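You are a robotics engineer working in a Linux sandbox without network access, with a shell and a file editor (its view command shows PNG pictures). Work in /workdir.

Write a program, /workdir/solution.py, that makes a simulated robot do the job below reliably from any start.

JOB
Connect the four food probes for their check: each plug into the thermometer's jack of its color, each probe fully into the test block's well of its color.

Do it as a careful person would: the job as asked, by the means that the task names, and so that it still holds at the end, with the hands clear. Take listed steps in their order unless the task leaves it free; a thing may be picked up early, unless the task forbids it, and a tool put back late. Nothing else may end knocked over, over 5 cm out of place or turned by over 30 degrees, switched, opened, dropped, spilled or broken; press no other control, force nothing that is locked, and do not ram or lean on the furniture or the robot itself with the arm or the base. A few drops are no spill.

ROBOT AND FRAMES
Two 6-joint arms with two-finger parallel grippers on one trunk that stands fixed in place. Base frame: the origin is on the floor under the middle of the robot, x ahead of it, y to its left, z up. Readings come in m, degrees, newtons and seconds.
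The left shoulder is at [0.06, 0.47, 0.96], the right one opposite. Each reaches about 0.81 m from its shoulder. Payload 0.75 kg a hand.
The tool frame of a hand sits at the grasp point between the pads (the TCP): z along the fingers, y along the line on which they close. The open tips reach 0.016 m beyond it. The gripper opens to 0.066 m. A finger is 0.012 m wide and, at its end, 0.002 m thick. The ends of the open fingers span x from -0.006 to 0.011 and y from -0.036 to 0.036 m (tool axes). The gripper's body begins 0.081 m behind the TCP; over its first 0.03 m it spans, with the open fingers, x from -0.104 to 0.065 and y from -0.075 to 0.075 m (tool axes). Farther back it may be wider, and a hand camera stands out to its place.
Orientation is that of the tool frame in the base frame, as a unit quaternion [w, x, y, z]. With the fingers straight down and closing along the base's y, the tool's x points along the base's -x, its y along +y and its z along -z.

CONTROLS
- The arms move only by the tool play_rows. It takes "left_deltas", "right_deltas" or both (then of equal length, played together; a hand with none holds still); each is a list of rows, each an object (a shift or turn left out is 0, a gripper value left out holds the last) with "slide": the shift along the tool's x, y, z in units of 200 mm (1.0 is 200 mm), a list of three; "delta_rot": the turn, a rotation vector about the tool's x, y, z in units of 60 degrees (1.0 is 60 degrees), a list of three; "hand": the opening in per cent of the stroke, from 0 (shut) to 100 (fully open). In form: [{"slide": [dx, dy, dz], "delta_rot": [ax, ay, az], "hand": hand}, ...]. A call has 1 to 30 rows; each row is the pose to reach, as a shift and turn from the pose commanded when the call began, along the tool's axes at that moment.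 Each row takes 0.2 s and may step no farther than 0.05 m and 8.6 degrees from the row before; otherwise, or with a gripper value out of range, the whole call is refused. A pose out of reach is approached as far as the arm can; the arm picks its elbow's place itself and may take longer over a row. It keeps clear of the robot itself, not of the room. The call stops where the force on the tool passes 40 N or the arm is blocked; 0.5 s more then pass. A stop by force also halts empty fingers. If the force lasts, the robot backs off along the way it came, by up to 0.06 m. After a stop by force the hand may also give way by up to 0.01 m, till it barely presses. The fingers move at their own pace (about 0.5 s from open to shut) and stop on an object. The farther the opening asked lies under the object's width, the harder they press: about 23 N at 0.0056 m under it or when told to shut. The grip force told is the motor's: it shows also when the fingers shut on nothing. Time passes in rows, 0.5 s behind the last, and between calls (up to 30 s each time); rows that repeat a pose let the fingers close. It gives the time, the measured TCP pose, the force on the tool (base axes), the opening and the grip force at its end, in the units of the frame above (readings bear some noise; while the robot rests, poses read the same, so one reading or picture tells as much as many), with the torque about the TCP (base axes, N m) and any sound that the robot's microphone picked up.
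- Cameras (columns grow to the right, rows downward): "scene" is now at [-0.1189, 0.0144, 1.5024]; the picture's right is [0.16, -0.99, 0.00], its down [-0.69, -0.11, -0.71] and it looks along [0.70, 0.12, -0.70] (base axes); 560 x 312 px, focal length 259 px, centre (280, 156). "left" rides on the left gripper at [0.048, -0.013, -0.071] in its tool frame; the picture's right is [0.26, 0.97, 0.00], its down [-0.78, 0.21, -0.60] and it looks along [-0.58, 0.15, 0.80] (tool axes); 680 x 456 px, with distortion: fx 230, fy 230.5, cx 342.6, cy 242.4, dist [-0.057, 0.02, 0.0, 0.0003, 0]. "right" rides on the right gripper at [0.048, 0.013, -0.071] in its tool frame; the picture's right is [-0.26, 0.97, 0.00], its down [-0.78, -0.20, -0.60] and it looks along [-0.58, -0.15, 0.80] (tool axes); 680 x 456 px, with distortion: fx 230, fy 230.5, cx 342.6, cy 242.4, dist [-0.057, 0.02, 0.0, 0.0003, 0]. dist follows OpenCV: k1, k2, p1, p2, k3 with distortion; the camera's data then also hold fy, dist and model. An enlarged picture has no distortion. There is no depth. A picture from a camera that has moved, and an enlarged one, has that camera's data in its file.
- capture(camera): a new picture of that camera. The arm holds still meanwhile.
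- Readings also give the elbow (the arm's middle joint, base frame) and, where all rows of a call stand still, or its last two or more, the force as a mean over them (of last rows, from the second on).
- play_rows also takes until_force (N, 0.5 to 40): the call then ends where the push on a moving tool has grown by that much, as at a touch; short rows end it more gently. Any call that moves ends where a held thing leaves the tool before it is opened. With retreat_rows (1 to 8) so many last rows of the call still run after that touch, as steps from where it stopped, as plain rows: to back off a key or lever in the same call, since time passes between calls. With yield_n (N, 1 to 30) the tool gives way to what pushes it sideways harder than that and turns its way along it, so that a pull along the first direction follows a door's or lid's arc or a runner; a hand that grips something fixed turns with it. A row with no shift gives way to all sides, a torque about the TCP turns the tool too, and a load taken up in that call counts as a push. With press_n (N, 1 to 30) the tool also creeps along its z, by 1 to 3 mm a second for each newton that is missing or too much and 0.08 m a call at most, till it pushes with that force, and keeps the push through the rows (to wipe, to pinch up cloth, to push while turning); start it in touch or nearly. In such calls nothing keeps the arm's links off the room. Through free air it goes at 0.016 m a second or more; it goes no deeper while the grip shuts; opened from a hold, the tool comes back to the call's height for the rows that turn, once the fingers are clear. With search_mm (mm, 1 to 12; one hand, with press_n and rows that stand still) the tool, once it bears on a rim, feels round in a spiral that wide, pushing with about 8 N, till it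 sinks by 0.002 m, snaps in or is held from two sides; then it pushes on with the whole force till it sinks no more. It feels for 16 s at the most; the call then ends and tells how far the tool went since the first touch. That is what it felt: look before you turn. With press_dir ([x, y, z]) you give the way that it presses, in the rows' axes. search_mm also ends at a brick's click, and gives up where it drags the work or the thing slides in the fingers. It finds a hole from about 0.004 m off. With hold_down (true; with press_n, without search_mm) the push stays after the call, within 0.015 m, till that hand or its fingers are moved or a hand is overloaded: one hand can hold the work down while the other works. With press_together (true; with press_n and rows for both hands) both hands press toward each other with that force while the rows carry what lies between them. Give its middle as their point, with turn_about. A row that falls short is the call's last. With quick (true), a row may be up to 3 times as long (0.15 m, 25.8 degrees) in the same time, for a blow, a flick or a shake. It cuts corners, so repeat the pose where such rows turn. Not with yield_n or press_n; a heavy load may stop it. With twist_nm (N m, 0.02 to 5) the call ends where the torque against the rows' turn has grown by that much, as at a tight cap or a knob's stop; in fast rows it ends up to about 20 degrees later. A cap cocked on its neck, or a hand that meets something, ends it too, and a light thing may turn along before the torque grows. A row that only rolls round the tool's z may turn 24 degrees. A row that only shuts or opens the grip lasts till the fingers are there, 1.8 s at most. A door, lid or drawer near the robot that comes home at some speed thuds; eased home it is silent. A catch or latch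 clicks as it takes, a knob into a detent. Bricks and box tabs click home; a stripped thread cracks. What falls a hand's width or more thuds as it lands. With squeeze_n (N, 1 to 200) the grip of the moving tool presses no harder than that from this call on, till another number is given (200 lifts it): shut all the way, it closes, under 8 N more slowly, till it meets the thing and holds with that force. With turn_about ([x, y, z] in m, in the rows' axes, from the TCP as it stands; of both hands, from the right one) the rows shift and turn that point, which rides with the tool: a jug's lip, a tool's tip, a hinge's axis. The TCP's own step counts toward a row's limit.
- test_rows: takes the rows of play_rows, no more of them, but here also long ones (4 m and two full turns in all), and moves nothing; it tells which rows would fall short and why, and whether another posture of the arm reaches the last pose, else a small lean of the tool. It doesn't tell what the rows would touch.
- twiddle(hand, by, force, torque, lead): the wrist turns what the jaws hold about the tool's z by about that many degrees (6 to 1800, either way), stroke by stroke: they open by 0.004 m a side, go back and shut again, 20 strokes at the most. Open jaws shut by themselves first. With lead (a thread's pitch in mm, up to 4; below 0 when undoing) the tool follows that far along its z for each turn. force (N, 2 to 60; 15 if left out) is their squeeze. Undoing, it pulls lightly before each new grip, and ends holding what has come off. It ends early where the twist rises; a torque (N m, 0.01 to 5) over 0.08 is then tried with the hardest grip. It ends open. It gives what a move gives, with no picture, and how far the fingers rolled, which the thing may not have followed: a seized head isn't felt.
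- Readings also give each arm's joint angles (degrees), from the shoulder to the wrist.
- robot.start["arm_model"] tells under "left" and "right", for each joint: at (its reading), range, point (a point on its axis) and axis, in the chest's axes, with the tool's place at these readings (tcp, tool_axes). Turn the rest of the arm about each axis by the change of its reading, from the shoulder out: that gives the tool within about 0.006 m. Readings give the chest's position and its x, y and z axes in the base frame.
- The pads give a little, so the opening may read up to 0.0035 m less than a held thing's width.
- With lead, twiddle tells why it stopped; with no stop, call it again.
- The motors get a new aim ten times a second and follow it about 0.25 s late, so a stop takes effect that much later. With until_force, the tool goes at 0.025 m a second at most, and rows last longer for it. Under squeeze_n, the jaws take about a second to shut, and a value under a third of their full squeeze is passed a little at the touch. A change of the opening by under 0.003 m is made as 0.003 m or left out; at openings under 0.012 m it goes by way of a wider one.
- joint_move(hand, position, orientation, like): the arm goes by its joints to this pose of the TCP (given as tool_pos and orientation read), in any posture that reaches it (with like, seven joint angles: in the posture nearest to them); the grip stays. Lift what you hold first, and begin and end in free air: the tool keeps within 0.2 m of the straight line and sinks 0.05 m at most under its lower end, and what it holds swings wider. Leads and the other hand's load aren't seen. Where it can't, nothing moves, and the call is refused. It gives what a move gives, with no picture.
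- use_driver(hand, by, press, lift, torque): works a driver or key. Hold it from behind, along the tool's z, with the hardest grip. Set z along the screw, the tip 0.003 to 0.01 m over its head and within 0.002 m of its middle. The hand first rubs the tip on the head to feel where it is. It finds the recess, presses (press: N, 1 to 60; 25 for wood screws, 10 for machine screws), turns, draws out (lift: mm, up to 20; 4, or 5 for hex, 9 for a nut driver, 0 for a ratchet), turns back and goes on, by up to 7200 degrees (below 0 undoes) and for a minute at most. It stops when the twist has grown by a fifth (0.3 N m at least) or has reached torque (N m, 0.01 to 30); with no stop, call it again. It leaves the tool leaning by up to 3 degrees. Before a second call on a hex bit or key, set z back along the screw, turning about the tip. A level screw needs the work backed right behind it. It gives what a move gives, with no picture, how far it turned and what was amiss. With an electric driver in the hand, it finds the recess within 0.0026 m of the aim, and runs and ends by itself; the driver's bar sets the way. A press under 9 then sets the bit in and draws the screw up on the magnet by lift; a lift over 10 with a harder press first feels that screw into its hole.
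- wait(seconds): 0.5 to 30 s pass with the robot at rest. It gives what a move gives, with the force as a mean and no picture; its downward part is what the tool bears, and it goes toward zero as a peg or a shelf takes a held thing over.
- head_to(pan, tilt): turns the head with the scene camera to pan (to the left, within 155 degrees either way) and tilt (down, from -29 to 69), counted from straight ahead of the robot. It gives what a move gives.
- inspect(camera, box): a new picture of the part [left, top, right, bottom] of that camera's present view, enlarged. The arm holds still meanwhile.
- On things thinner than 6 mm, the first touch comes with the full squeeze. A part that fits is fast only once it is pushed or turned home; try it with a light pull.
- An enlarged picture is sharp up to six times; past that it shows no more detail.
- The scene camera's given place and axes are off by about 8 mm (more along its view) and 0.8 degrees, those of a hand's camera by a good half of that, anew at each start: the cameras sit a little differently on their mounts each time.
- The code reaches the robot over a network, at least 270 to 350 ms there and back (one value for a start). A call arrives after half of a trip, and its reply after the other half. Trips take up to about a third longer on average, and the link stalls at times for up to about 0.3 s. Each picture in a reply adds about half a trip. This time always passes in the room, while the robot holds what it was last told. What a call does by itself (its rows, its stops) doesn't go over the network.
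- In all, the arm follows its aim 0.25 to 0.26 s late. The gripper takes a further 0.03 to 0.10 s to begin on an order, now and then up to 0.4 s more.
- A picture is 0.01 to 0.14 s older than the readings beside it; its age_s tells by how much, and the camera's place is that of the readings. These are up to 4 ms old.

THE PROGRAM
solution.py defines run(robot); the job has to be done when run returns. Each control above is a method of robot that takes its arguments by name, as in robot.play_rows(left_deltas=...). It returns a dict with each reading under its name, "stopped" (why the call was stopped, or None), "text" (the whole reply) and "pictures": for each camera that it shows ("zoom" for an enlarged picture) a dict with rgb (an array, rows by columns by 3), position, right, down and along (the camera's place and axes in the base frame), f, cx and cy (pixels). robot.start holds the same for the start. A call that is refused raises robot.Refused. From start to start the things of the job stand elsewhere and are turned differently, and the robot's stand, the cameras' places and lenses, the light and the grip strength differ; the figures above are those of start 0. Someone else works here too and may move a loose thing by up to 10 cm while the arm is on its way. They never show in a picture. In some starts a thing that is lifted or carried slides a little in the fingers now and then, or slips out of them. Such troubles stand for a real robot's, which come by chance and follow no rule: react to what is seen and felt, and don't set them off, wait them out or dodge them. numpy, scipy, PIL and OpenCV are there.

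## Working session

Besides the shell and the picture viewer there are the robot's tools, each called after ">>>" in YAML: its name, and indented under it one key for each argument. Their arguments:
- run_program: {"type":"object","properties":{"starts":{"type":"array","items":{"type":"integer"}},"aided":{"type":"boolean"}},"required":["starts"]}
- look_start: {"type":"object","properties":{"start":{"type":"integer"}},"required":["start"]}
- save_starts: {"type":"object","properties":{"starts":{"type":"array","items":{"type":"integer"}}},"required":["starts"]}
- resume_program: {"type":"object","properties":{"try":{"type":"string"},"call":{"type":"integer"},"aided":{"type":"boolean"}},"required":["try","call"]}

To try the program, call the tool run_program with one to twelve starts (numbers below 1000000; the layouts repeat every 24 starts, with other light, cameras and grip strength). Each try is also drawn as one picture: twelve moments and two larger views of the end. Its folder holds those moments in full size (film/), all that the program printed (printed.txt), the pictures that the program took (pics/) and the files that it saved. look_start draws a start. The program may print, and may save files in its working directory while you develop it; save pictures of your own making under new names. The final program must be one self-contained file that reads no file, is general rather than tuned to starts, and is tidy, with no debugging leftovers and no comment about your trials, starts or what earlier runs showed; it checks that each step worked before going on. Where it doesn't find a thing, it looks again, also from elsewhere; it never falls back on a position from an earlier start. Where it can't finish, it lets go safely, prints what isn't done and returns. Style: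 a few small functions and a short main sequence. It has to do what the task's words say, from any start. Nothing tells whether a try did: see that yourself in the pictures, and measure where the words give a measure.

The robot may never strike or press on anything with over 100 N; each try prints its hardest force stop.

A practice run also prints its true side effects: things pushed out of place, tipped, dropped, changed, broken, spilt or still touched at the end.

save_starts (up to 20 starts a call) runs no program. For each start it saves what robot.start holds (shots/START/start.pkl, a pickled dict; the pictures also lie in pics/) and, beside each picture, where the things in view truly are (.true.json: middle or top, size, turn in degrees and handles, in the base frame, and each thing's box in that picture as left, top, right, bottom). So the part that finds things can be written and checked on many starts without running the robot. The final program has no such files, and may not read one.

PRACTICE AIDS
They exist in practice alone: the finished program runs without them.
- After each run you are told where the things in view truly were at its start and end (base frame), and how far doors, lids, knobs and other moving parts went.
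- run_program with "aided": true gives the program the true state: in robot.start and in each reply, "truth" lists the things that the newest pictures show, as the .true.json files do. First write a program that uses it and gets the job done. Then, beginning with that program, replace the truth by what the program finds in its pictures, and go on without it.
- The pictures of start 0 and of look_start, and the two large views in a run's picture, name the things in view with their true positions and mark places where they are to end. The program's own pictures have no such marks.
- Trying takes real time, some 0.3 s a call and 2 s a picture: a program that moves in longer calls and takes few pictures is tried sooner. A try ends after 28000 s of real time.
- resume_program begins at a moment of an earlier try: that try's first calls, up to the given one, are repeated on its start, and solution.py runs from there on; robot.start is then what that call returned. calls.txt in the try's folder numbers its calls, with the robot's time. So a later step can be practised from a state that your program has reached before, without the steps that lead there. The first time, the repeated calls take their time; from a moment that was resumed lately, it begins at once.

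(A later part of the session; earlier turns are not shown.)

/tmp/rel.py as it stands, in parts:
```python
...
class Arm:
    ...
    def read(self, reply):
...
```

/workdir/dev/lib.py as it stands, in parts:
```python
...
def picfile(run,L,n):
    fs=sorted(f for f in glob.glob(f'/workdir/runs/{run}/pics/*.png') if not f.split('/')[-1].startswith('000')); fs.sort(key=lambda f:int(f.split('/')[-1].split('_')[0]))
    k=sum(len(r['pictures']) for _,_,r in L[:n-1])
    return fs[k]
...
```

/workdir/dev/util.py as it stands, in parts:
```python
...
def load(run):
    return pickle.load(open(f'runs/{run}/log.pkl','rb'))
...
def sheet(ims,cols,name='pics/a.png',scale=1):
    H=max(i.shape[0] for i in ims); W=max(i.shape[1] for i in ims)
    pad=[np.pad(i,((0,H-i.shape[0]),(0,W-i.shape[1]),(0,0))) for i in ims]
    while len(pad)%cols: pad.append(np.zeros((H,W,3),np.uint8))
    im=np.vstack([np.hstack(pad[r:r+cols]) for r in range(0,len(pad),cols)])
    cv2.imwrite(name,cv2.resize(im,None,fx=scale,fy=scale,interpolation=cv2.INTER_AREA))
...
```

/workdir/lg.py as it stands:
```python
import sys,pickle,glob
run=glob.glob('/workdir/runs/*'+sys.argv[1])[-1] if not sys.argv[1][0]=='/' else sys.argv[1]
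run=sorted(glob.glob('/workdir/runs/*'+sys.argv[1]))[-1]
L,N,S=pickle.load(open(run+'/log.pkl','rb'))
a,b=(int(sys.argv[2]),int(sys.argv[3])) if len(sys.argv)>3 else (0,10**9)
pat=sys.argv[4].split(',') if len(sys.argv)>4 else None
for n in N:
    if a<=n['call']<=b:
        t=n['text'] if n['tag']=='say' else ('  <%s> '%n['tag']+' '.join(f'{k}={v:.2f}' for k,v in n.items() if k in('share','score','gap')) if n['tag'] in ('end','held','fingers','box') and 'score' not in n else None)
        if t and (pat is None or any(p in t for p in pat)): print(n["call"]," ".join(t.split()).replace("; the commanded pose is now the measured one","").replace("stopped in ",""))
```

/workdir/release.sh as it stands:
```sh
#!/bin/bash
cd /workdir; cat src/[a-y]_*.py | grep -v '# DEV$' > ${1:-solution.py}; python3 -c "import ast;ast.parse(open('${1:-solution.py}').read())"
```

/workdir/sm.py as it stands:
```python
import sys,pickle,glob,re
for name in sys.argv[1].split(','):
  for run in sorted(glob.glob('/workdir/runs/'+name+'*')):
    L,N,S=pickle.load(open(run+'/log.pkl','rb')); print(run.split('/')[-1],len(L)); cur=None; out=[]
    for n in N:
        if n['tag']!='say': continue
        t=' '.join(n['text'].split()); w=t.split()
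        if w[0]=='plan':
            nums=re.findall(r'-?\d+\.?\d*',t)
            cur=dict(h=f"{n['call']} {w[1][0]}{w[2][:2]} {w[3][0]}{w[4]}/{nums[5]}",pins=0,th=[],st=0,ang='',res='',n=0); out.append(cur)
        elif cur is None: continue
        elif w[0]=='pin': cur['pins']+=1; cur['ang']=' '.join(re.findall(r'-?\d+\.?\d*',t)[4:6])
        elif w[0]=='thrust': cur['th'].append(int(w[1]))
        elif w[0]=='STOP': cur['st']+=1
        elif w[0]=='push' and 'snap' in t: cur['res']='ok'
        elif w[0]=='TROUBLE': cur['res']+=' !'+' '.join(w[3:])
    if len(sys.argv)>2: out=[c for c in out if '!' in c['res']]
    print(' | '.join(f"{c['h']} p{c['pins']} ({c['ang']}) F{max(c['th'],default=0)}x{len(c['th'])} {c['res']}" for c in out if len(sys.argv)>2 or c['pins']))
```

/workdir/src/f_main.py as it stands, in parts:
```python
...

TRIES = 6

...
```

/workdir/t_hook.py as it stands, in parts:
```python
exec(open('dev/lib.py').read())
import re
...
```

>>> run_program:
  starts: [291,207,315,339,363,387]

```text
start 291: the program ran to its end; ended at 622 s after 408 calls; force stops 0; side effects: none; picture: runs/047_start291/film.png
truly, at the start (base frame, m): yellow lead middle [0.264, 0.003, 0.913]; yellow plug middle [0.262, 0.253, 0.916], turned -70.0 degrees; yellow probe middle [0.266, -0.274, 0.917], turned -149.0 degrees; blue lead middle [0.334, 0.099, 0.913]; blue plug middle [0.331, 0.342, 0.916], turned -100.0 degrees; blue probe middle [0.319, -0.171, 0.917], turned -147.0 degrees; red lead middle [0.348, -0.063, 0.914]; red plug middle [0.321, 0.183, 0.916], turned -116.0 degrees; red probe middle [0.335, -0.337, 0.917], turned -11.0 degrees; green lead middle [0.395, 0.028, 0.913]; green plug middle [0.413, 0.277, 0.916],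 turned -64.0 degrees; green probe middle [0.374, -0.248, 0.917], turned -107.0 degrees; bench thermometer middle [0.458, 0.117, 0.938], turned -92.0 degrees; test block middle [0.467, -0.2, 0.938], turned -93.0 degrees; pomegranate middle [0.6, -0.145, 0.954], turned -90.0 degrees; measuring jug middle [0.625, -0.01, 0.982], turned 20.0 degrees
truly, at the end (base frame, m): yellow lead middle [0.335, -0.06, 0.929]; yellow plug middle [0.424, 0.133, 0.94], turned -14.0 degrees; yellow probe middle [0.428, -0.255, 0.94], turned -96.0 degrees; blue lead middle [0.32, -0.073, 0.924]; blue plug middle [0.424, 0.061, 0.94], turned -94.0 degrees; blue probe middle [0.428, -0.219, 0.94], turned -68.0 degrees; red lead middle [0.324, -0.005, 0.92]; red plug middle [0.424, 0.169, 0.94], turned -78.0 degrees; red probe middle [0.428, -0.183, 0.94], turned -112.0 degrees; green lead middle [0.338, -0.072, 0.924]; green plug middle [0.424, 0.097, 0.94], turned -20.0 degrees; green probe middle [0.428, -0.147, 0.94], turned -108.0 degrees; test block middle [0.474, -0.201, 0.938], turned -90.0 degrees
truly, parts that move: steel roll-top box lid turns from 0 (shut) to 78 (open) degrees: -0 at the start, -0 to -0 on the way, -0 at the end
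blue probe: it does not sit well in the fingers
All plugs and probes are seated.

start 207: the program ran to its end; ended at 624 s after 414 calls; force stops 0; side effects: none; picture: runs/047_start207/film.png
truly, at the start (base frame, m): yellow lead middle [0.314, 0.026, 0.913]; yellow plug middle [0.321, 0.276, 0.916], turned -72.0 degrees; yellow probe middle [0.306, -0.25, 0.917], turned -151.0 degrees; blue lead middle [0.368, 0.012, 0.913]; blue plug middle [0.372, 0.262, 0.916], turned -57.0 degrees; blue probe middle [0.365, -0.264, 0.917], turned -178.0 degrees; red lead middle [0.387, -0.114, 0.913]; red plug middle [0.378, 0.136, 0.916], turned -110.0 degrees; red probe middle [0.395, -0.39, 0.917], turned -45.0 degrees; green lead middle [0.434, -0.01, 0.913]; green plug middle [0.432, 0.24, 0.916], turned -62.0 degrees; green probe middle [0.435, -0.287, 0.917], turned -102.0 degrees; bench thermometer middle [0.511, 0.077, 0.938], turned -85.0 degrees; test block middle [0.505, -0.228, 0.938], turned -94.0 degrees; measuring jug middle [0.675, -0.06, 0.982], turned 20.0 degrees; pomegranate middle [0.65, -0.195, 0.954], turned -90.0 degrees
truly, at the end (base frame, m): yellow lead middle [0.38, -0.088, 0.931]; yellow plug middle [0.474, 0.098, 0.94], turned 88.0 degrees; yellow probe middle [0.478, -0.286, 0.94], turned -120.0 degrees; blue lead middle [0.348, -0.107, 0.922]; blue plug middle [0.474, 0.026, 0.94], turned -86.0 degrees; blue probe middle [0.478, -0.25, 0.94], turned -129.0 degrees; red lead middle [0.369, -0.037, 0.92]; red plug middle [0.474, 0.134, 0.94], turned -74.0 degrees; red probe middle [0.478, -0.214, 0.94], turned -119.0 degrees; green lead middle [0.353, -0.077, 0.925]; green plug middle [0.474, 0.062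, 0.94], turned -55.0 degrees; green probe middle [0.478, -0.178, 0.94], turned -137.0 degrees
truly, parts that move: steel roll-top box lid turns from 0 (shut) to 78 (open) degrees: -0 at the start, -0 to -0 on the way, -0 at the end
blue probe: it is not where it was
All plugs and probes are seated.

start 315: the program ran to its end; ended at 650 s after 429 calls; force stops 1, the hardest at 40 N; side effects: none; picture: runs/047_start315/film.png
truly, at the start (base frame, m): yellow lead middle [0.264, 0.003, 0.913]; yellow plug middle [0.262, 0.253, 0.916], turned -70.0 degrees; yellow probe middle [0.266, -0.274, 0.917], turned -149.0 degrees; blue lead middle [0.334, 0.099, 0.913]; blue plug middle [0.331, 0.342, 0.916], turned -100.0 degrees; blue probe middle [0.319, -0.171, 0.917], turned -147.0 degrees; red lead middle [0.348, -0.063, 0.914]; red plug middle [0.321, 0.183, 0.916], turned -116.0 degrees; red probe middle [0.335, -0.337, 0.917], turned -11.0 degrees; green lead middle [0.395, 0.028, 0.913]; green plug middle [0.413, 0.277, 0.916], turned -64.0 degrees; green probe middle [0.374, -0.248, 0.917], turned -107.0 degrees; bench thermometer middle [0.458, 0.117, 0.938], turned -92.0 degrees; test block middle [0.467, -0.2, 0.938], turned -93.0 degrees; pomegranate middle [0.6, -0.145, 0.954], turned -90.0 degrees; measuring jug middle [0.625, -0.01, 0.982], turned 20.0 degrees
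truly, at the end (base frame, m): yellow lead middle [0.333, -0.048, 0.93]; yellow plug middle [0.424, 0.133, 0.94], turned 54.0 degrees; yellow probe middle [0.428, -0.247, 0.94], turned -79.0 degrees; blue lead middle [0.339, -0.046, 0.925]; blue plug middle [0.424, 0.062, 0.94], turned -94.0 degrees; blue probe middle [0.428, -0.211, 0.94], turned 90.0 degrees; red lead middle [0.321, -0.005, 0.921]; red plug middle [0.424, 0.169, 0.94], turned -34.0 degrees; red probe middle [0.428, -0.175, 0.94], turned -115.0 degrees; green lead middle [0.354, -0.002, 0.921]; green plug middle [0.424, 0.098, 0.94], turned 105.0 degrees; green probe middle [0.428, -0.139, 0.94], turned -90.0 degrees
truly, parts that move: steel roll-top box lid turns from 0 (shut) to 78 (open) degrees: -0 at the start, -0 to -0 on the way, -0 at the end
All plugs and probes are seated.

start 339: the program ran to its end; ended at 605 s after 384 calls; force stops 0; side effects: none; picture: runs/047_start339/film.png
truly, at the start (base frame, m): yellow lead middle [0.264, 0.003, 0.913]; yellow plug middle [0.262, 0.253, 0.916], turned -70.0 degrees; yellow probe middle [0.266, -0.274, 0.917], turned -149.0 degrees; blue lead middle [0.334, 0.099, 0.913]; blue plug middle [0.331, 0.342, 0.916], turned -100.0 degrees; blue probe middle [0.319, -0.171, 0.917], turned -147.0 degrees; red lead middle [0.348, -0.063, 0.914]; red plug middle [0.321, 0.183, 0.916], turned -116.0 degrees; red probe middle [0.335, -0.337, 0.917], turned -11.0 degrees; green lead middle [0.395, 0.028, 0.913]; green plug middle [0.413, 0.277, 0.916], turned -64.0 degrees; green probe middle [0.374, -0.248, 0.917], turned -107.0 degrees; bench thermometer middle [0.458, 0.117, 0.938], turned -92.0 degrees; test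 block middle [0.467, -0.2, 0.938], turned -93.0 degrees; pomegranate middle [0.6, -0.145, 0.954], turned -90.0 degrees; measuring jug middle [0.625, -0.01, 0.982], turned 20.0 degrees
truly, at the end (base frame, m): yellow lead middle [0.335, -0.057, 0.926]; yellow plug middle [0.424, 0.132, 0.94], turned 14.0 degrees; yellow probe middle [0.428, -0.255, 0.94], turned -111.0 degrees; blue lead middle [0.334, -0.061, 0.922]; blue plug middle [0.424, 0.061, 0.94], turned -94.0 degrees; blue probe middle [0.428, -0.219, 0.94], turned 71.0 degrees; red lead middle [0.324, -0.005, 0.92]; red plug middle [0.424, 0.169, 0.94], turned -73.0 degrees; red probe middle [0.428, -0.183, 0.94], turned -123.0 degrees; green lead middle [0.358, -0.022, 0.921]; green plug middle [0.424, 0.097, 0.94], turned -103.0 degrees; green probe middle [0.428, -0.148, 0.94], turned -115.0 degrees; test block middle [0.474, -0.201, 0.938], turned -90.0 degrees
truly, parts that move: steel roll-top box lid turns from 0 (shut) to 78 (open) degrees: -0 at the start, -0 to -0 on the way, -0 at the end
All plugs and probes are seated.

start 363: the program ran to its end; ended at 612 s after 400 calls; force stops 0; side effects: none; picture: runs/047_start363/film.png
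truly, at the start (base frame, m): yellow lead middle [0.264, 0.003, 0.913]; yellow plug middle [0.262, 0.253, 0.916], turned -70.0 degrees; yellow probe middle [0.266, -0.274, 0.917], turned -149.0 degrees; blue lead middle [0.334, 0.099, 0.913]; blue plug middle [0.331, 0.342, 0.916], turned -100.0 degrees; blue probe middle [0.319, -0.171, 0.917], turned -147.0 degrees; red lead middle [0.348, -0.063, 0.914]; red plug middle [0.321, 0.183, 0.916], turned -116.0 degrees; red probe middle [0.335, -0.337, 0.917], turned -11.0 degrees; green lead middle [0.395, 0.028, 0.913]; green plug middle [0.413, 0.277, 0.916], turned -64.0 degrees; green probe middle [0.374, -0.248, 0.917], turned -107.0 degrees; bench thermometer middle [0.458, 0.117, 0.938], turned -92.0 degrees; test block middle [0.467, -0.2, 0.938], turned -93.0 degrees; pomegranate middle [0.6, -0.145, 0.954], turned -90.0 degrees; measuring jug middle [0.625, -0.01, 0.982], turned 20.0 degrees
truly, at the end (base frame, m): yellow lead middle [0.334, -0.059, 0.933]; yellow plug middle [0.424, 0.133, 0.94], turned -20.0 degrees; yellow probe middle [0.428, -0.255, 0.94], turned -104.0 degrees; blue lead middle [0.333, -0.063, 0.923]; blue plug middle [0.424, 0.061, 0.94], turned -93.0 degrees; blue probe middle [0.428, -0.219, 0.94], turned 64.0 degrees; red lead middle [0.326, -0.006, 0.92]; red plug middle [0.424, 0.169, 0.94], turned -68.0 degrees; red probe middle [0.428, -0.183, 0.94], turned -109.0 degrees; green lead middle [0.346, -0.025, 0.922]; green plug middle [0.424, 0.097, 0.94], turned 3.0 degrees; green probe middle [0.428, -0.148, 0.94], turned -124.0 degrees; test block middle [0.474, -0.201, 0.938], turned -90.0 degrees
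truly, parts that move: steel roll-top box lid turns from 0 (shut) to 78 (open) degrees: -0 at the start, -0 to -0 on the way, -0 at the end
blue probe: another lead is caught on it
All plugs and probes are seated.

start 387: the program ran to its end; ended at 776 s after 503 calls; force stops 0; side effects: none; picture: runs/047_start387/film.png
truly, at the start (base frame, m): yellow lead middle [0.264, 0.003, 0.913]; yellow plug middle [0.262, 0.253, 0.916], turned -70.0 degrees; yellow probe middle [0.266, -0.274, 0.917], turned -149.0 degrees; blue lead middle [0.334, 0.099, 0.913]; blue plug middle [0.331, 0.342, 0.916], turned -100.0 degrees; blue probe middle [0.319, -0.171, 0.917], turned -147.0 degrees; red lead middle [0.348, -0.063, 0.914]; red plug middle [0.321, 0.183, 0.916], turned -116.0 degrees; red probe middle [0.335, -0.337, 0.917], turned -11.0 degrees; green lead middle [0.395, 0.028, 0.913]; green plug middle [0.413, 0.277, 0.916], turned -64.0 degrees; green probe middle [0.374, -0.248, 0.917], turned -107.0 degrees; bench thermometer middle [0.458, 0.117, 0.938], turned -92.0 degrees; test block middle [0.467, -0.2, 0.938], turned -93.0 degrees; pomegranate middle [0.6, -0.145, 0.954], turned -90.0 degrees; measuring jug middle [0.625, -0.01, 0.982], turned 20.0 degrees
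truly, at the end (base frame, m): yellow lead middle [0.326, -0.071, 0.929]; yellow plug middle [0.418, 0.127, 0.94], turned -13.0 degrees; yellow probe middle [0.428, -0.254, 0.94], turned -112.0 degrees; blue lead middle [0.321, -0.069, 0.924]; blue plug middle [0.422, 0.055, 0.94], turned -89.0 degrees; blue probe middle [0.428, -0.217, 0.94], turned 77.0 degrees; red lead middle [0.314, -0.011, 0.921]; red plug middle [0.415, 0.163, 0.94], turned -70.0 degrees; red probe middle [0.428, -0.182, 0.94], turned -102.0 degrees; green lead middle [0.342, -0.077, 0.923]; green plug middle [0.42, 0.091, 0.94], turned 58.0 degrees; green probe middle [0.428, -0.146, 0.94], turned -138.0 degrees; test block middle [0.474, -0.2, 0.938], turned -90.0 degrees
truly, parts that move: steel roll-top box lid turns from 0 (shut) to 78 (open) degrees: -0 at the start, -0 to -0 on the way, -0 at the end
blue plug: it did not go fully home
blue probe: the fingers missed it
blue probe: the fingers did not get it alone
blue probe: something lies in the fingers' way
blue probe: another lead is caught on it
All plugs and probes are seated.
```

```bash
cd /workdir && rm -rf src047 && cp -r src src047 && ./release.sh /tmp/rel.py && wc -l /tmp/rel.py && awk 'length>120' /tmp/rel.py | wc -l && python3 sm.py 047_ x | cut -c1-420; python3 lg.py 047_start387 300 480 "plan,TROUBLE,top,crowd,gap " | cut -c1-110
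```

```text
1201 /tmp/rel.py
0
047_start207 414
310 bpr r12/0. p0 () F0x0  !it is not where it was
047_start291 408
298 bpr r12/0. p0 () F0x0  !it does not sit well in the fingers
047_start315 429

047_start339 384

047_start363 400
293 bpr r12/0. p0 () F0x0  !another lead is caught on it
047_start387 503
35 bpl l12/0. p3 (-1.4 0.5) F55x9  !it did not go fully home | 319 bpr r12/0. p0 () F0x0  !the fingers missed it | 339 bpr r12/0. p0 () F0x0  !the fingers did not get it alone | 412 bpr r12/0. p0 () F0x0  !something lies in the fingers' way | 432 bpr r12/0. p0 () F0x0  !another lead is caught on it
319 plan blue probe right 12 0 [0. 0. 0.] [0. 0. 0.] at [-118.7 81. -23. ] [ 0. 0. -64.]
324 top [0.2, 0.2, 0.19, 0.2, 0.2]
324 crowd [-0.005 0.007 -0.016 0.001 -0.011] [0.24, 0.24, 0.19, 0.24, 0.22]
330 gap 0.0
334 TROUBLE blue probe the fingers missed it
339 plan blue probe right 12 0 [0. 0. 0.] [0. 0. 0.] at [-112.9 68.4 -23. ] [ 0. 0. -70.]
344 top [0.06, 0.0, 0.0, 0.0, 0.0]
344 crowd [ 0.007 -0.016 0.001 -0.011 -0.005] [0.19, 0.17, 0.18, 0.18, 0.18]
351 gap 0.0156
354 gap 0.0148
357 gap 0.0148
362 TROUBLE blue probe the fingers did not get it alone
367 plan yellow probe right 12 0 [0. 0. 0.] [0. 0. 0.] at [-170. -58.1 -23. ] [ 0. 0. -89.5]
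372 top [0.0, 0.0, 0.0, 0.0, 0.0]
372 crowd [-0.005 0.007 -0.016 0.001 -0.011] [0.0, 0.0, 0.0, 0.0, 0.0]
376 gap 0.0129
412 plan blue probe right 12 0 [0. 0. 0.] [0. 0. 0.] at [-113.4 72.8 -23. ] [ 0. 0. -76.1]
417 top [0.0, 0.0, 0.0, 0.0, 0.0]
417 crowd [-0.016 0.001 -0.011 -0.005 0.007] [0.17, 0.12, 0.16, 0.14, 0.13]
427 TROUBLE blue probe something lies in the fingers' way
432 plan blue probe right 12 0 [0. 0. 0.] [0. 0. 0.] at [-107.6 67.5 -23. ] [ 0. 0. -67.1]
437 top [0.0, 0.0, 0.0, 0.0, 0.0]
437 crowd [ 0.001 -0.011 -0.005 0.007 -0.016] [0.12, 0.11, 0.11, 0.15, 0.13]
443 gap 0.0129
452 TROUBLE blue probe another lead is caught on it
457 plan blue probe right 12 0 [0. 0. 0.] [0. 0. 0.] at [-115.2 92.5 -23. ] [ 0. 0. -70.1]
462 top [0.0, 0.0, 0.0, 0.0, 0.0]
462 crowd [-0.011 -0.005 0.007 -0.016 0.001] [0.15, 0.09, 0.02, 0.21, 0.04]
469 gap 0.0129
```

```bash
cd /workdir && python3 - <<'E'
exec(open('dev/lib.py').read())
ims=[]
for run in ('047_start387','047_start363','044_start209','044_start201'):
    L,N,S=load(run)
    plans=[n for n in N if n['tag']=='say' and n['text'].startswith('plan') and 'probe' in n['text']]
    seen=[]
    for n in plans:
        c=n['text'].split()[1]
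        if c in seen: continue
        seen.append(c)
        k=max(i+1 for i in range(n['call']) if L[i][0]=='inspect' and L[i][1]['camera']=='scene')
        im=np.hstack([cv2.imread(picfile(run,L,k-1)),cv2.imread(picfile(run,L,k))]); h,w=im.shape[:2]
        im=cv2.resize(im[int(h*.1):int(h*.9),int(w*.33):int(w*.87)],(380,170),interpolation=cv2.INTER_AREA)
        cv2.putText(im,run[9:]+' next '+c,(3,14),0,.5,(255,255,0),1); ims.append(im)
sheet(ims,4)
E
```

```text
(no output)
```

View /workdir/pics/a.png

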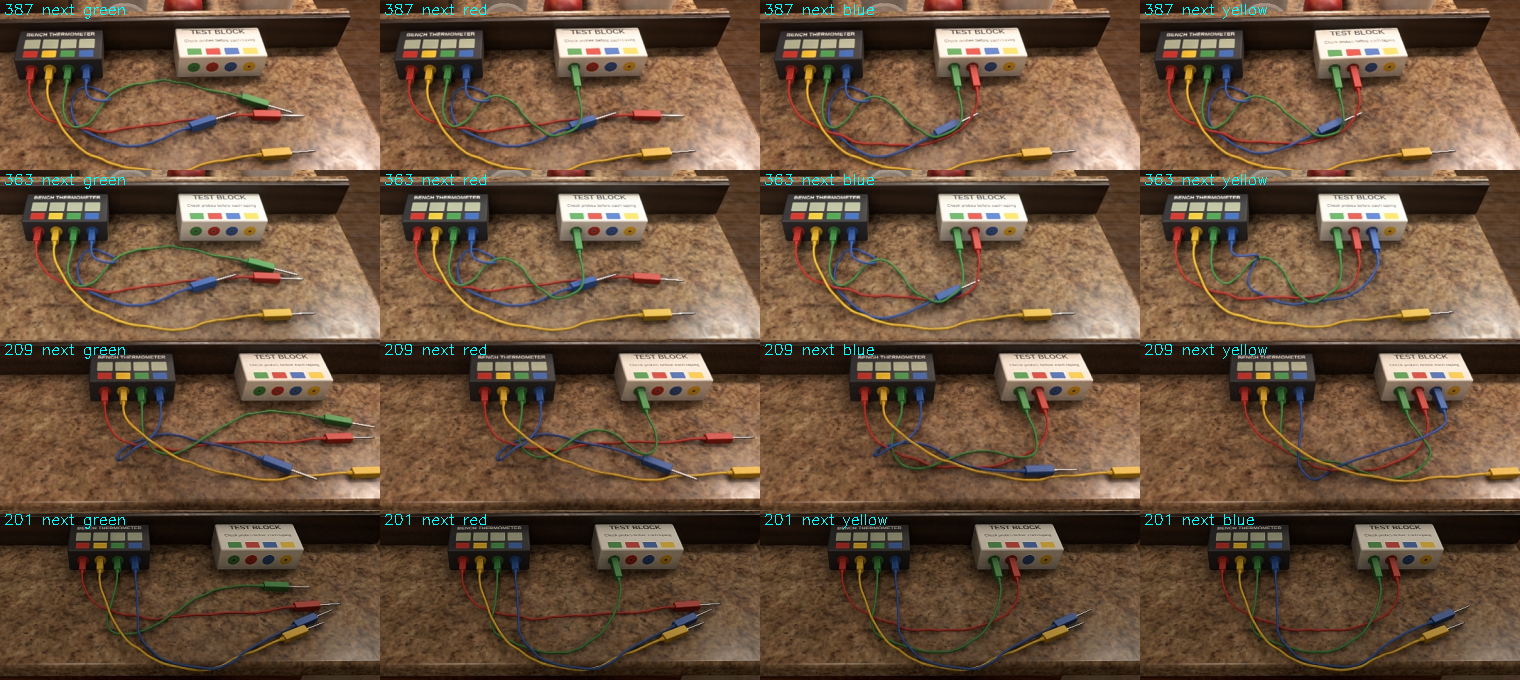

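```bash
cd /workdir && sed -i 's/^TRIES = 6$/TRIES = 8/' src/f_main.py && ./release.sh && cp solution.py release048.py && wc -l solution.py && awk 'length>120' solution.py | wc -l && grep -cE "DEV|say\(|note\(|pickle|open\(|truth" solution.py; grep -n "^TRIES\|^LEAD" solution.py; python3 - <<'E'
import ast,re
s=open('/workdir/solution.py').read(); t=ast.parse(s)
names={n.name for n in ast.walk(t) if isinstance(n,(ast.FunctionDef,ast.ClassDef))}|{n.id for n in ast.walk(t) if isinstance(n,ast.Name) and n.id.isupper()}
print('unused:',[n for n in names if len(re.findall(r'\b'+n+r'\b',s))<2 and not n.startswith('__')])
E
```

```text
1201 solution.py
0
0
373:LEAD = 0.068  # how far a call may leave the aim ahead of the tool, so that the robot keeps it
1110:TRIES = 8
unused: []
```

>>> run_program:
  starts: [480,481,482,483,484,485,486,487,488,489,490,491]

```text
start 480: the program ran to its end; ended at 605 s after 383 calls; force stops 0; side effects: none; picture: runs/048_start480/film.png
truly, at the start (base frame, m): yellow lead middle [0.309, 0.043, 0.913]; yellow plug middle [0.301, 0.293, 0.916], turned -69.0 degrees; yellow probe middle [0.32, -0.233, 0.917], turned -148.0 degrees; blue lead middle [0.347, 0.079, 0.913]; blue plug middle [0.337, 0.329, 0.916], turned -79.0 degrees; blue probe middle [0.359, -0.197, 0.917], turned -151.0 degrees; red lead middle [0.405, 0.003, 0.913]; red plug middle [0.398, 0.252, 0.916], turned -42.0 degrees; red probe middle [0.397, -0.271, 0.917], turned -102.0 degrees; green lead middle [0.393, 0.153, 0.914]; green plug middle [0.371, 0.402, 0.916], turned -119.0 degrees; green probe middle [0.419, -0.121, 0.917], turned -85.0 degrees; bench thermometer middle [0.5, 0.2, 0.938], turned -91.0 degrees; test block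 middle [0.511, -0.074, 0.938], turned -87.0 degrees; measuring jug middle [0.675, 0.04, 0.982], turned 20.0 degrees
truly, at the end (base frame, m): yellow lead middle [0.365, 0.044, 0.927]; yellow plug middle [0.474, 0.216, 0.94], turned -87.0 degrees; yellow probe middle [0.478, -0.127, 0.94], turned 147.0 degrees; blue lead middle [0.342, 0.036, 0.921]; blue plug middle [0.474, 0.144, 0.94], turned -41.0 degrees; blue probe middle [0.478, -0.091, 0.94], turned -120.0 degrees; red lead middle [0.379, 0.082, 0.921]; red plug middle [0.474, 0.252, 0.94], turned -74.0 degrees; red probe middle [0.478, -0.055, 0.94], turned -140.0 degrees; green lead middle [0.376, 0.14, 0.926]; green plug middle [0.474, 0.18, 0.94], turned -81.0 degrees; green probe middle [0.478, -0.019, 0.94], turned -90.0 degrees
All plugs and probes are seated.

start 481: the program ran to its end; ended at 611 s after 399 calls; force stops 0; side effects: none; picture: runs/048_start481/film.png
truly, at the start (base frame, m): yellow lead middle [0.248, -0.001, 0.913]; yellow plug middle [0.25, 0.249, 0.916], turned -71.0 degrees; yellow probe middle [0.246, -0.277, 0.917], turned -150.0 degrees; blue lead middle [0.286, 0.114, 0.913]; blue plug middle [0.269, 0.363, 0.916], turned -78.0 degrees; blue probe middle [0.305, -0.162, 0.917], turned -150.0 degrees; red lead middle [0.357, -0.054, 0.913]; red plug middle [0.359, 0.196, 0.916], turned 38.0 degrees; red probe middle [0.353, -0.331, 0.917], turned 26.0 degrees; green lead middle [0.371, 0.097, 0.913]; green plug middle [0.357, 0.346, 0.916], turned -63.0 degrees; green probe middle [0.383, -0.179, 0.917], turned -141.0 degrees; bench thermometer middle [0.444, 0.133, 0.938], turned -87.0 degrees; test block middle [0.466, -0.193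, 0.938], turned -91.0 degrees; pomegranate middle [0.6, -0.145, 0.954], turned -90.0 degrees; measuring jug middle [0.625, -0.01, 0.982], turned 20.0 degrees
truly, at the end (base frame, m): yellow lead middle [0.342, -0.045, 0.935]; yellow plug middle [0.424, 0.154, 0.94], turned 89.0 degrees; yellow probe middle [0.428, -0.248, 0.94], turned -154.0 degrees; blue lead middle [0.302, -0.056, 0.923]; blue plug middle [0.424, 0.082, 0.94], turned 57.0 degrees; blue probe middle [0.428, -0.212, 0.94], turned 168.0 degrees; red lead middle [0.328, 0.011, 0.92]; red plug middle [0.424, 0.19, 0.94], turned -86.0 degrees; red probe middle [0.428, -0.176, 0.94], turned -120.0 degrees; green lead middle [0.303, 0.01, 0.923]; green plug middle [0.424, 0.118, 0.94], turned -81.0 degrees; green probe middle [0.428, -0.14, 0.94], turned -90.0 degrees; test block middle [0.474, -0.194, 0.938], turned -90.0 degrees
truly, parts that move: steel roll-top box lid turns from 0 (shut) to 78 (open) degrees: -0 at the start, -0 to -0 on the way, -0 at the end
All plugs and probes are seated.

start 482: the program ran to its end; ended at 596 s after 410 calls; force stops 0; side effects: none; picture: runs/048_start482/film.png
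truly, at the start (base frame, m): yellow lead middle [0.251, -0.093, 0.913]; yellow plug middle [0.256, 0.157, 0.916], turned -72.0 degrees; yellow probe middle [0.246, -0.369, 0.917], turned -151.0 degrees; blue lead middle [0.295, -0.018, 0.913]; blue plug middle [0.28, 0.232, 0.916], turned -79.0 degrees; blue probe middle [0.311, -0.293, 0.917], turned -152.0 degrees; red lead middle [0.347, -0.071, 0.913]; red plug middle [0.346, 0.179, 0.916], turned -116.0 degrees; red probe middle [0.346, -0.348, 0.917], turned -25.0 degrees; green lead middle [0.328, 0.06, 0.914]; green plug middle [0.291, 0.307, 0.916], turned -62.0 degrees; green probe middle [0.369, -0.213, 0.917], turned -62.0 degrees; bench thermometer middle [0.446, 0.056, 0.938], turned -96.0 degrees; test block middle [0.448, -0.237, 0.938], turned -91.0 degrees; measuring jug middle [0.625, -0.06, 0.982], turned 20.0 degrees; pomegranate middle [0.6, -0.195, 0.954], turned -90.0 degrees
truly, at the end (base frame, m): yellow lead middle [0.32, -0.11, 0.928]; yellow plug middle [0.424, 0.067, 0.94], turned -70.0 degrees; yellow probe middle [0.428, -0.291, 0.94], turned 111.0 degrees; blue lead middle [0.294, -0.124, 0.922]; blue plug middle [0.424, -0.005, 0.94], turned -85.0 degrees; blue probe middle [0.428, -0.255, 0.94], turned -160.0 degrees; red lead middle [0.311, -0.057, 0.92]; red plug middle [0.424, 0.103, 0.94], turned -65.0 degrees; red probe middle [0.428, -0.219, 0.94], turned -130.0 degrees; green lead middle [0.291, -0.066, 0.921]; green plug middle [0.424, 0.031, 0.94], turned -47.0 degrees; green probe middle [0.428, -0.183, 0.94], turned -150.0 degrees; test block middle [0.474, -0.237, 0.938], turned -90.0 degrees
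All plugs and probes are seated.

start 483: the program ran to its end; ended at 972 s after 613 calls; force stops 9, the hardest at 53 N; side effects: none; picture: runs/048_start483/film.png
truly, at the start (base frame, m): yellow lead middle [0.264, 0.003, 0.913]; yellow plug middle [0.262, 0.253, 0.916], turned -70.0 degrees; yellow probe middle [0.266, -0.274, 0.917], turned -149.0 degrees; blue lead middle [0.334, 0.099, 0.913]; blue plug middle [0.331, 0.342, 0.916], turned -100.0 degrees; blue probe middle [0.319, -0.171, 0.917], turned -147.0 degrees; red lead middle [0.348, -0.063, 0.914]; red plug middle [0.322, 0.183, 0.916], turned -116.0 degrees; red probe middle [0.335, -0.337, 0.917], turned -11.0 degrees; green lead middle [0.395, 0.028, 0.913]; green plug middle [0.413, 0.277, 0.916], turned -64.0 degrees; green probe middle [0.374, -0.248, 0.917], turned -107.0 degrees; bench thermometer middle [0.458, 0.117, 0.938], turned -92.0 degrees; test block middle [0.467, -0.2, 0.938], turned -93.0 degrees; pomegranate middle [0.6, -0.145, 0.954], turned -90.0 degrees; measuring jug middle [0.625, -0.01, 0.982], turned 20.0 degrees
truly, at the end (base frame, m): yellow lead middle [0.325, -0.048, 0.923]; yellow plug middle [0.424, 0.132, 0.94], turned 35.0 degrees; yellow probe middle [0.426, -0.237, 0.94], turned -174.0 degrees; blue lead middle [0.348, -0.047, 0.92]; blue plug middle [0.423, 0.06, 0.94], turned -92.0 degrees; blue probe middle [0.427, -0.201, 0.94], turned 88.0 degrees; red lead middle [0.332, 0.005, 0.919]; red plug middle [0.424, 0.168, 0.94], turned -70.0 degrees; red probe middle [0.427, -0.165, 0.94], turned -92.0 degrees; green lead middle [0.368, -0.001, 0.919]; green plug middle [0.424, 0.096, 0.94], turned 113.0 degrees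; green probe middle [0.391, -0.203, 0.917], turned -132.0 degrees
truly, parts that move: steel roll-top box lid turns from 0 (shut) to 78 (open) degrees: -0 at the start, -0 to -0 on the way, -0 at the end
green probe: something lies in the fingers' way
green probe: its socket does not show
yellow probe: it did not go fully home
yellow probe: it did not go fully home
green probe: stopped in row 4 (right hand): the force on the tool passed its limit at 41 N (the readings are from after the stop); the commanded pose is now the measured one
green probe: stopped in row 1 (right hand): the force on the tool passed its limit at 53 N (the readings are from after the stop); the commanded pose is now the measured one
yellow probe: it did not go fully home
green probe: stopped in row 1 (right hand): the force on the tool passed its limit at 51 N (the readings are from after the stop); the commanded pose is now the measured one
green probe: stopped in row 3 (right hand): the force on the tool passed its limit at 47 N (the readings are from after the stop); the commanded pose is now the measured one
green probe: something lies in the fingers' way
green probe: stopped in row 4 (right hand): the force on the tool passed its limit at 47 N (the readings are from after the stop); the commanded pose is now the measured one
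Not connected: green probe

start 484: the program ran to its end; ended at 612 s after 393 calls; force stops 0; side effects: none; picture: runs/048_start484/film.png
truly, at the start (base frame, m): yellow lead middle [0.262, -0.128, 0.913]; yellow plug middle [0.274, 0.121, 0.916], turned -73.0 degrees; yellow probe middle [0.249, -0.405, 0.917], turned -152.0 degrees; blue lead middle [0.319, -0.019, 0.913]; blue plug middle [0.337, 0.231, 0.916], turned -86.0 degrees; blue probe middle [0.3, -0.295, 0.917], turned -160.0 degrees; red lead middle [0.369, -0.035, 0.914]; red plug middle [0.401, 0.211, 0.916], turned -99.0 degrees; red probe middle [0.345, -0.306, 0.917], turned -167.0 degrees; green lead middle [0.378, -0.144, 0.913]; green plug middle [0.357, 0.105, 0.916], turned -40.0 degrees; green probe middle [0.403, -0.42, 0.917], turned -103.0 degrees; test block middle [0.471, -0.34, 0.938], turned -90.0 degrees; bench thermometer middle [0.442, -0.044, 0.938], turned -84.0 degrees; measuring jug middle [0.625, -0.16, 0.982], turned 20.0 degrees; pomegranate middle [0.6, -0.295, 0.954], turned -90.0 degrees
truly, at the end (base frame, m): yellow lead middle [0.332, -0.193, 0.931]; yellow plug middle [0.424, -0.015, 0.94], turned 1.0 degrees; yellow probe middle [0.428, -0.394, 0.94], turned 90.0 degrees; blue lead middle [0.298, -0.211, 0.921]; blue plug middle [0.424, -0.086, 0.94], turned -89.0 degrees; blue probe middle [0.428, -0.358, 0.94], turned 152.0 degrees; red lead middle [0.325, -0.152, 0.924]; red plug middle [0.424, 0.022, 0.94], turned -65.0 degrees; red probe middle [0.428, -0.322, 0.94], turned 142.0 degrees; green lead middle [0.356, -0.156, 0.939]; green plug middle [0.424, -0.05, 0.94], turned -94.0 degrees; green probe middle [0.428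, -0.286, 0.94], turned -90.0 degrees; test block middle [0.474, -0.34, 0.938], turned -90.0 degrees; utensil crock middle [0.65, -0.5, 0.99], turned -90.0 degrees
truly, parts that move: steel roll-top box lid turns from 0 (shut) to 78 (open) degrees: -0 at the start, -0 to -0 on the way, -0 at the end
All plugs and probes are seated.

start 485: the program ran to its end; ended at 603 s after 390 calls; force stops 0; side effects: none; picture: runs/048_start485/film.png
truly, at the start (base frame, m): yellow lead middle [0.349, -0.096, 0.913]; yellow plug middle [0.347, 0.153, 0.916], turned -67.0 degrees; yellow probe middle [0.352, -0.373, 0.917], turned -150.0 degrees; blue lead middle [0.377, -0.029, 0.913]; blue plug middle [0.349, 0.22, 0.916], turned -76.0 degrees; blue probe middle [0.41, -0.303, 0.917], turned -150.0 degrees; red lead middle [0.417, -0.15, 0.913]; red plug middle [0.464, 0.085, 0.916], turned -91.0 degrees; red probe middle [0.421, -0.424, 0.917], turned -27.0 degrees; green lead middle [0.457, -0.061, 0.913]; green plug middle [0.436, 0.188, 0.916], turned -59.0 degrees; green probe middle [0.461, -0.335, 0.917], turned -56.0 degrees; test block middle [0.56, -0.298, 0.938], turned -98.0 degrees; bench thermometer middle [0.554, 0.018, 0.938], turned -90.0 degrees; pomegranate middle [0.7, -0.245, 0.954], turned -90.0 degrees
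truly, at the end (base frame, m): yellow lead middle [0.438, -0.152, 0.933]; yellow plug middle [0.524, 0.036, 0.94], turned -89.0 degrees; yellow probe middle [0.528, -0.358, 0.94], turned -91.0 degrees; blue lead middle [0.4, -0.172, 0.921]; blue plug middle [0.524, -0.036, 0.94], turned -89.0 degrees; blue probe middle [0.528, -0.322, 0.94], turned -157.0 degrees; red lead middle [0.427, -0.114, 0.922]; red plug middle [0.524, 0.072, 0.94], turned -89.0 degrees; red probe middle [0.528, -0.286, 0.94], turned -107.0 degrees; green lead middle [0.411, -0.136, 0.925]; green plug middle [0.524, 0.0, 0.94], turned -90.0 degrees; green probe middle [0.528, -0.25, 0.94], turned -90.0 degrees
truly, parts that move: steel roll-top box lid turns from 0 (shut) to 78 (open) degrees: -0 at the start, -0 to -0 on the way, -0 at the end
All plugs and probes are seated.

start 486: the program ran to its end; ended at 616 s after 398 calls; force stops 0; side effects: none; picture: runs/048_start486/film.png
truly, at the start (base frame, m): yellow lead middle [0.298, 0.048, 0.913]; yellow plug middle [0.297, 0.298, 0.916], turned -70.0 degrees; yellow probe middle [0.299, -0.228, 0.917], turned -149.0 degrees; blue lead middle [0.379, 0.151, 0.913]; blue plug middle [0.393, 0.401, 0.916], turned 73.0 degrees; blue probe middle [0.364, -0.125, 0.917], turned 93.0 degrees; red lead middle [0.394, 0.035, 0.913]; red plug middle [0.395, 0.285, 0.916], turned 158.0 degrees; red probe middle [0.399, -0.241, 0.917], turned 71.0 degrees; green lead middle [0.436, 0.101, 0.913]; green plug middle [0.436, 0.351, 0.916], turned -63.0 degrees; green probe middle [0.436, -0.175, 0.917], turned -103.0 degrees; bench thermometer middle [0.499, 0.162, 0.938], turned -83.0 degrees; test block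 middle [0.502, -0.129, 0.938], turned -93.0 degrees; pomegranate middle [0.65, -0.095, 0.954], turned -90.0 degrees; measuring jug middle [0.675, 0.04, 0.982], turned 20.0 degrees
truly, at the end (base frame, m): yellow lead middle [0.377, 0.01, 0.929]; yellow plug middle [0.474, 0.185, 0.94], turned 4.0 degrees; yellow probe middle [0.478, -0.186, 0.94], turned -123.0 degrees; blue lead middle [0.351, 0.004, 0.922]; blue probe middle [0.478, -0.15, 0.94], turned 161.0 degrees; red lead middle [0.366, 0.053, 0.92]; red plug middle [0.474, 0.221, 0.94], turned -70.0 degrees; red probe middle [0.478, -0.114, 0.94], turned -112.0 degrees; green lead middle [0.384, 0.056, 0.932]; green plug middle [0.474, 0.15, 0.94], turned -96.0 degrees; green probe middle [0.478, -0.078, 0.94], turned -90.0 degrees
truly, parts that move: steel roll-top box lid turns from 0 (shut) to 78 (open) degrees: -0 at the start, -0 to -0 on the way, -0 at the end
All plugs and probes are seated.

start 487: the program ran to its end; ended at 675 s after 411 calls; force stops 0; side effects: none; picture: runs/048_start487/film.png
truly, at the start (base frame, m): yellow lead middle [0.299, -0.092, 0.913]; yellow plug middle [0.298, 0.158, 0.916], turned -70.0 degrees; yellow probe middle [0.301, -0.368, 0.917], turned -149.0 degrees; blue lead middle [0.323, 0.014, 0.913]; blue plug middle [0.302, 0.264, 0.916], turned -77.0 degrees; blue probe middle [0.347, -0.261, 0.917], turned -149.0 degrees; red lead middle [0.392, -0.039, 0.913]; red plug middle [0.392, 0.211, 0.916], turned -115.0 degrees; red probe middle [0.39, -0.315, 0.917], turned -41.0 degrees; green lead middle [0.46, 0.041, 0.913]; green plug middle [0.482, 0.29, 0.916], turned -110.0 degrees; green probe middle [0.439,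 -0.234, 0.917], turned 34.0 degrees; bench thermometer middle [0.513, 0.083, 0.939], turned -91.0 degrees; test block middle [0.514, -0.225, 0.938], turned -92.0 degrees; measuring jug middle [0.675, -0.06, 0.982], turned 20.0 degrees; pomegranate middle [0.65, -0.195, 0.954], turned -90.0 degrees
truly, at the end (base frame, m): yellow lead middle [0.381, -0.086, 0.933]; yellow plug middle [0.474, 0.104, 0.94], turned -52.0 degrees; yellow probe middle [0.478, -0.28, 0.94], turned -102.0 degrees; blue lead middle [0.348, -0.098, 0.923]; blue plug middle [0.474, 0.032, 0.94], turned 86.0 degrees; blue probe middle [0.478, -0.245, 0.94], turned -164.0 degrees; red lead middle [0.369, -0.033, 0.92]; red plug middle [0.474, 0.14, 0.94], turned -71.0 degrees; red probe middle [0.478, -0.209, 0.94], turned -106.0 degrees; green lead middle [0.35, -0.031, 0.923]; green plug middle [0.474, 0.068, 0.94], turned -79.0 degrees; green probe middle [0.478, -0.173, 0.94], turned -90.0 degrees
truly, parts that move: steel roll-top box lid turns from 0 (shut) to 78 (open) degrees: -0 at the start, -0 to -0 on the way, -0 at the end
All plugs and probes are seated.

start 488: the program ran to its end; ended at 1667 s after 1051 calls; force stops 11, the hardest at 55 N; side effects: probe yellow tip is still touched; picture: runs/048_start488/film.png
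truly, at the start (base frame, m): yellow lead middle [0.271, 0.116, 0.913]; yellow plug middle [0.271, 0.366, 0.916], turned -71.0 degrees; yellow probe middle [0.272, -0.161, 0.917], turned -150.0 degrees; blue lead middle [0.314, 0.068, 0.913]; blue plug middle [0.317, 0.318, 0.916], turned -82.0 degrees; blue probe middle [0.31, -0.208, 0.917], turned -176.0 degrees; red lead middle [0.335, -0.06, 0.913]; red plug middle [0.354, 0.19, 0.916], turned 94.0 degrees; red probe middle [0.311, -0.335, 0.917], turned 38.0 degrees; green lead middle [0.412, 0.024, 0.913]; green plug middle [0.418, 0.272, 0.918], turned -92.0 degrees; green probe middle [0.403, -0.252, 0.917], turned -148.0 degrees; bench thermometer middle [0.448, 0.111, 0.939], turned -79.0 degrees; test block middle [0.467, -0.132, 0.938], turned -89.0 degrees; pomegranate middle [0.6, -0.145, 0.954], turned -90.0 degrees; measuring jug middle [0.625, -0.01, 0.982], turned 20.0 degrees
truly, at the end (base frame, m): yellow lead middle [0.214, 0.034, 0.888]; yellow plug middle [0.398, 0.135, 0.943], turned 80.0 degrees; yellow probe middle [0.168, -0.201, 0.84], turned 14.0 degrees; blue lead middle [0.272, -0.034, 0.922]; blue plug middle [0.386, 0.064, 0.942], turned 85.0 degrees; blue probe middle [0.428, -0.15, 0.94], turned -124.0 degrees; red lead middle [0.294, 0.034, 0.922]; red plug middle [0.404, 0.17, 0.943], turned -126.0 degrees; red probe middle [0.428, -0.114, 0.94], turned -145.0 degrees; green lead middle [0.393, 0.088, 0.916]; green plug middle [0.384, 0.168, 0.92], turned 72.0 degrees; green probe middle [0.428, -0.079, 0.94], turned -91.0 degrees
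truly, parts that move: pepper mill head turns from 0 (shut) to 360 (open) degrees: -0 at the start, -0 to -0 on the way, -0 at the end; salt mill head turns from 0 (shut) to 360 (open) degrees: 0 at the start, 0 to 0 on the way, 0 at the end
green plug: its socket does not show
green plug: stopped in row 3 (right hand): the force on the tool passed its limit at 40 N (the readings are from after the stop); the commanded pose is now the measured one
yellow plug: it did not go fully home
red plug: stopped in row 5 (left hand): the force on the tool passed its limit at 55 N (the readings are from after the stop); the commanded pose is now the measured one
red plug: stopped in row 4 (left hand): the force on the tool passed its limit at 54 N (the readings are from after the stop); the commanded pose is now the measured one
yellow plug: it did not go fully home
green plug: stopped in row 3 (right hand): the force on the tool passed its limit at 46 N (the readings are from after the stop); the commanded pose is now the measured one
green plug: stopped in row 3 (right hand): the force on the tool passed its limit at 46 N (the readings are from after the stop); the commanded pose is now the measured one
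yellow plug: it did not go fully home
yellow plug: it did not go fully home
red plug: stopped in row 1 (left hand): the force on the tool passed its limit at 52 N (the readings are from after the stop); the commanded pose is now the measured one
red plug: it did not go fully home
green plug: it is not where it was
green plug: it is not where it was
yellow plug: it did not go fully home
yellow plug: it did not go fully home
green plug: stopped in row 3 (right hand): the force on the tool passed its limit at 46 N (the readings are from after the stop); the commanded pose is now the measured one
green plug: stopped in row 2 (right hand): the force on the tool passed its limit at 40 N (the readings are from after the stop); the commanded pose is now the measured one
yellow probe: it is not in sight
yellow probe: it is not in sight
yellow probe: it is not in sight
yellow probe: it is not in sight
yellow probe: it is not in sight
yellow probe: it is not where it was
yellow probe: it is not in sight
yellow probe: it is not where it was
Not connected: green plug, yellow probe

start 489: the program ran to its end; ended at 596 s after 391 calls; force stops 0; side effects: none; picture: runs/048_start489/film.png
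truly, at the start (base frame, m): yellow lead middle [0.327, -0.031, 0.913]; yellow plug middle [0.33, 0.219, 0.916], turned -71.0 degrees; yellow probe middle [0.324, -0.308, 0.917], turned -150.0 degrees; blue lead middle [0.367, -0.046, 0.913]; blue plug middle [0.378, 0.204, 0.916], turned -84.0 degrees; blue probe middle [0.357, -0.322, 0.917], turned -156.0 degrees; red lead middle [0.387, -0.128, 0.913]; red plug middle [0.386, 0.122, 0.916], turned -115.0 degrees; red probe middle [0.388, -0.404, 0.917], turned -41.0 degrees; green lead middle [0.45, 0.016, 0.913]; green plug middle [0.454, 0.266, 0.916], turned -64.0 degrees; green probe middle [0.445, -0.26, 0.917], turned -104.0 degrees; bench thermometer middle [0.506, 0.035, 0.938], turned -89.0 degrees; test block middle [0.513, -0.278, 0.938], turned -88.0 degrees; pomegranate middle [0.65, -0.245, 0.954], turned -90.0 degrees; measuring jug middle [0.675, -0.11, 0.982], turned 20.0 degrees
truly, at the end (base frame, m): yellow lead middle [0.381, -0.131, 0.932]; yellow plug middle [0.474, 0.054, 0.94], turned -89.0 degrees; yellow probe middle [0.478, -0.331, 0.94], turned -107.0 degrees; blue lead middle [0.348, -0.16, 0.926]; blue plug middle [0.474, -0.017, 0.94], turned -89.0 degrees; blue probe middle [0.478, -0.295, 0.94], turned -130.0 degrees; red lead middle [0.37, -0.082, 0.92]; red plug middle [0.474, 0.09, 0.94], turned -75.0 degrees; red probe middle [0.478, -0.259, 0.94], turned -122.0 degrees; green lead middle [0.355, -0.11, 0.927]; green plug middle [0.474, 0.019, 0.94], turned -90.0 degrees; green probe middle [0.478, -0.223, 0.94], turned -90.0 degrees; test block middle [0.524, -0.277, 0.938], turned -90.0 degrees
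truly, parts that move: steel roll-top box lid turns from 0 (shut) to 78 (open) degrees: -0 at the start, -0 to -0 on the way, -0 at the end
All plugs and probes are seated.

start 490: the program ran to its end; ended at 652 s after 403 calls; force stops 0; side effects: none; picture: runs/048_start490/film.png
truly, at the start (base frame, m): yellow lead middle [0.368, -0.142, 0.914]; yellow plug middle [0.415, 0.103, 0.917], turned -102.0 degrees; yellow probe middle [0.336, -0.416, 0.917], turned 161.0 degrees; blue lead middle [0.371, 0.094, 0.913]; blue plug middle [0.388, 0.343, 0.916], turned -67.0 degrees; blue probe middle [0.346, -0.181, 0.917], turned -174.0 degrees; red lead middle [0.396, -0.071, 0.913]; red plug middle [0.396, 0.179, 0.916], turned 82.0 degrees; red probe middle [0.396, -0.348, 0.917], turned 70.0 degrees; green lead middle [0.438, -0.003, 0.913]; green plug middle [0.445, 0.247, 0.916], turned -64.0 degrees; green probe middle [0.43, -0.28, 0.917], turned -104.0 degrees; test block middle [0.498, -0.205, 0.938], turned -91.0 degrees; bench thermometer middle [0.495, 0.046, 0.938], turned -95.0 degrees; pomegranate middle [0.65, -0.195, 0.954], turned -90.0 degrees; measuring jug middle [0.675, -0.06, 0.982], turned 20.0 degrees
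truly, at the end (base frame, m): yellow lead middle [0.358, -0.097, 0.922]; yellow plug middle [0.474, 0.059, 0.94], turned -84.0 degrees; yellow probe middle [0.478, -0.26, 0.94], turned 107.0 degrees; blue lead middle [0.339, -0.11, 0.924]; blue plug middle [0.474, -0.013, 0.94], turned -89.0 degrees; blue probe middle [0.478, -0.224, 0.94], turned 112.0 degrees; red lead middle [0.357, -0.041, 0.921]; red plug middle [0.474, 0.095, 0.94], turned 28.0 degrees; red probe middle [0.478, -0.188, 0.94], turned -136.0 degrees; green lead middle [0.337, -0.058, 0.924]; green plug middle [0.474, 0.023, 0.94], turned -89.0 degrees; green probe middle [0.478, -0.152, 0.94], turned -90.0 degrees
truly, parts that move: salt mill head turns from 0 (shut) to 360 (open) degrees: 0 at the start, 0 to 0 on the way, 0 at the end; steel roll-top box lid turns from 0 (shut) to 78 (open) degrees: -0 at the start, -0 to -0 on the way, -0 at the end
All plugs and probes are seated.

start 491: the program ran to its end; ended at 624 s after 391 calls; force stops 0; side effects: none; picture: runs/048_start491/film.png
truly, at the start (base frame, m): yellow lead middle [0.256, 0.137, 0.913]; yellow plug middle [0.251, 0.387, 0.916], turned -70.0 degrees; yellow probe middle [0.262, -0.139, 0.917], turned -148.0 degrees; blue lead middle [0.3, 0.016, 0.913]; blue plug middle [0.315, 0.265, 0.917], turned -97.0 degrees; blue probe middle [0.298, -0.26, 0.917], turned 3.0 degrees; red lead middle [0.314, 0.097, 0.913]; red plug middle [0.297, 0.346, 0.916], turned -158.0 degrees; red probe middle [0.332, -0.179, 0.917], turned 58.0 degrees; green lead middle [0.372, 0.104, 0.913]; green plug middle [0.377, 0.354, 0.916], turned -64.0 degrees; green probe middle [0.366, -0.172, 0.917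], turned -104.0 degrees; bench thermometer middle [0.455, 0.134, 0.938], turned -84.0 degrees; measuring jug middle [0.625, 0.04, 0.982], turned 20.0 degrees; utensil crock middle [0.65, -0.3, 0.99], turned -90.0 degrees; test block middle [0.463, -0.137, 0.938], turned -86.0 degrees
truly, at the end (base frame, m): yellow lead middle [0.314, -0.008, 0.93]; yellow plug middle [0.424, 0.156, 0.94], turned -60.0 degrees; yellow probe middle [0.428, -0.189, 0.94], turned -95.0 degrees; blue lead middle [0.292, -0.031, 0.923]; blue plug middle [0.424, 0.084, 0.94], turned 9.0 degrees; blue probe middle [0.428, -0.154, 0.94], turned -153.0 degrees; red lead middle [0.308, 0.042, 0.922]; red plug middle [0.424, 0.192, 0.94], turned 21.0 degrees; red probe middle [0.428, -0.118, 0.94], turned -121.0 degrees; green lead middle [0.294, 0.004, 0.925]; green plug middle [0.424, 0.12, 0.94], turned 44.0 degrees; green probe middle [0.428, -0.082, 0.94], turned -122.0 degrees
truly, parts that move: steel roll-top box lid turns from 0 (shut) to 78 (open) degrees: -0 at the start, -0 to -0 on the way, -0 at the end
All plugs and probes are seated.
```

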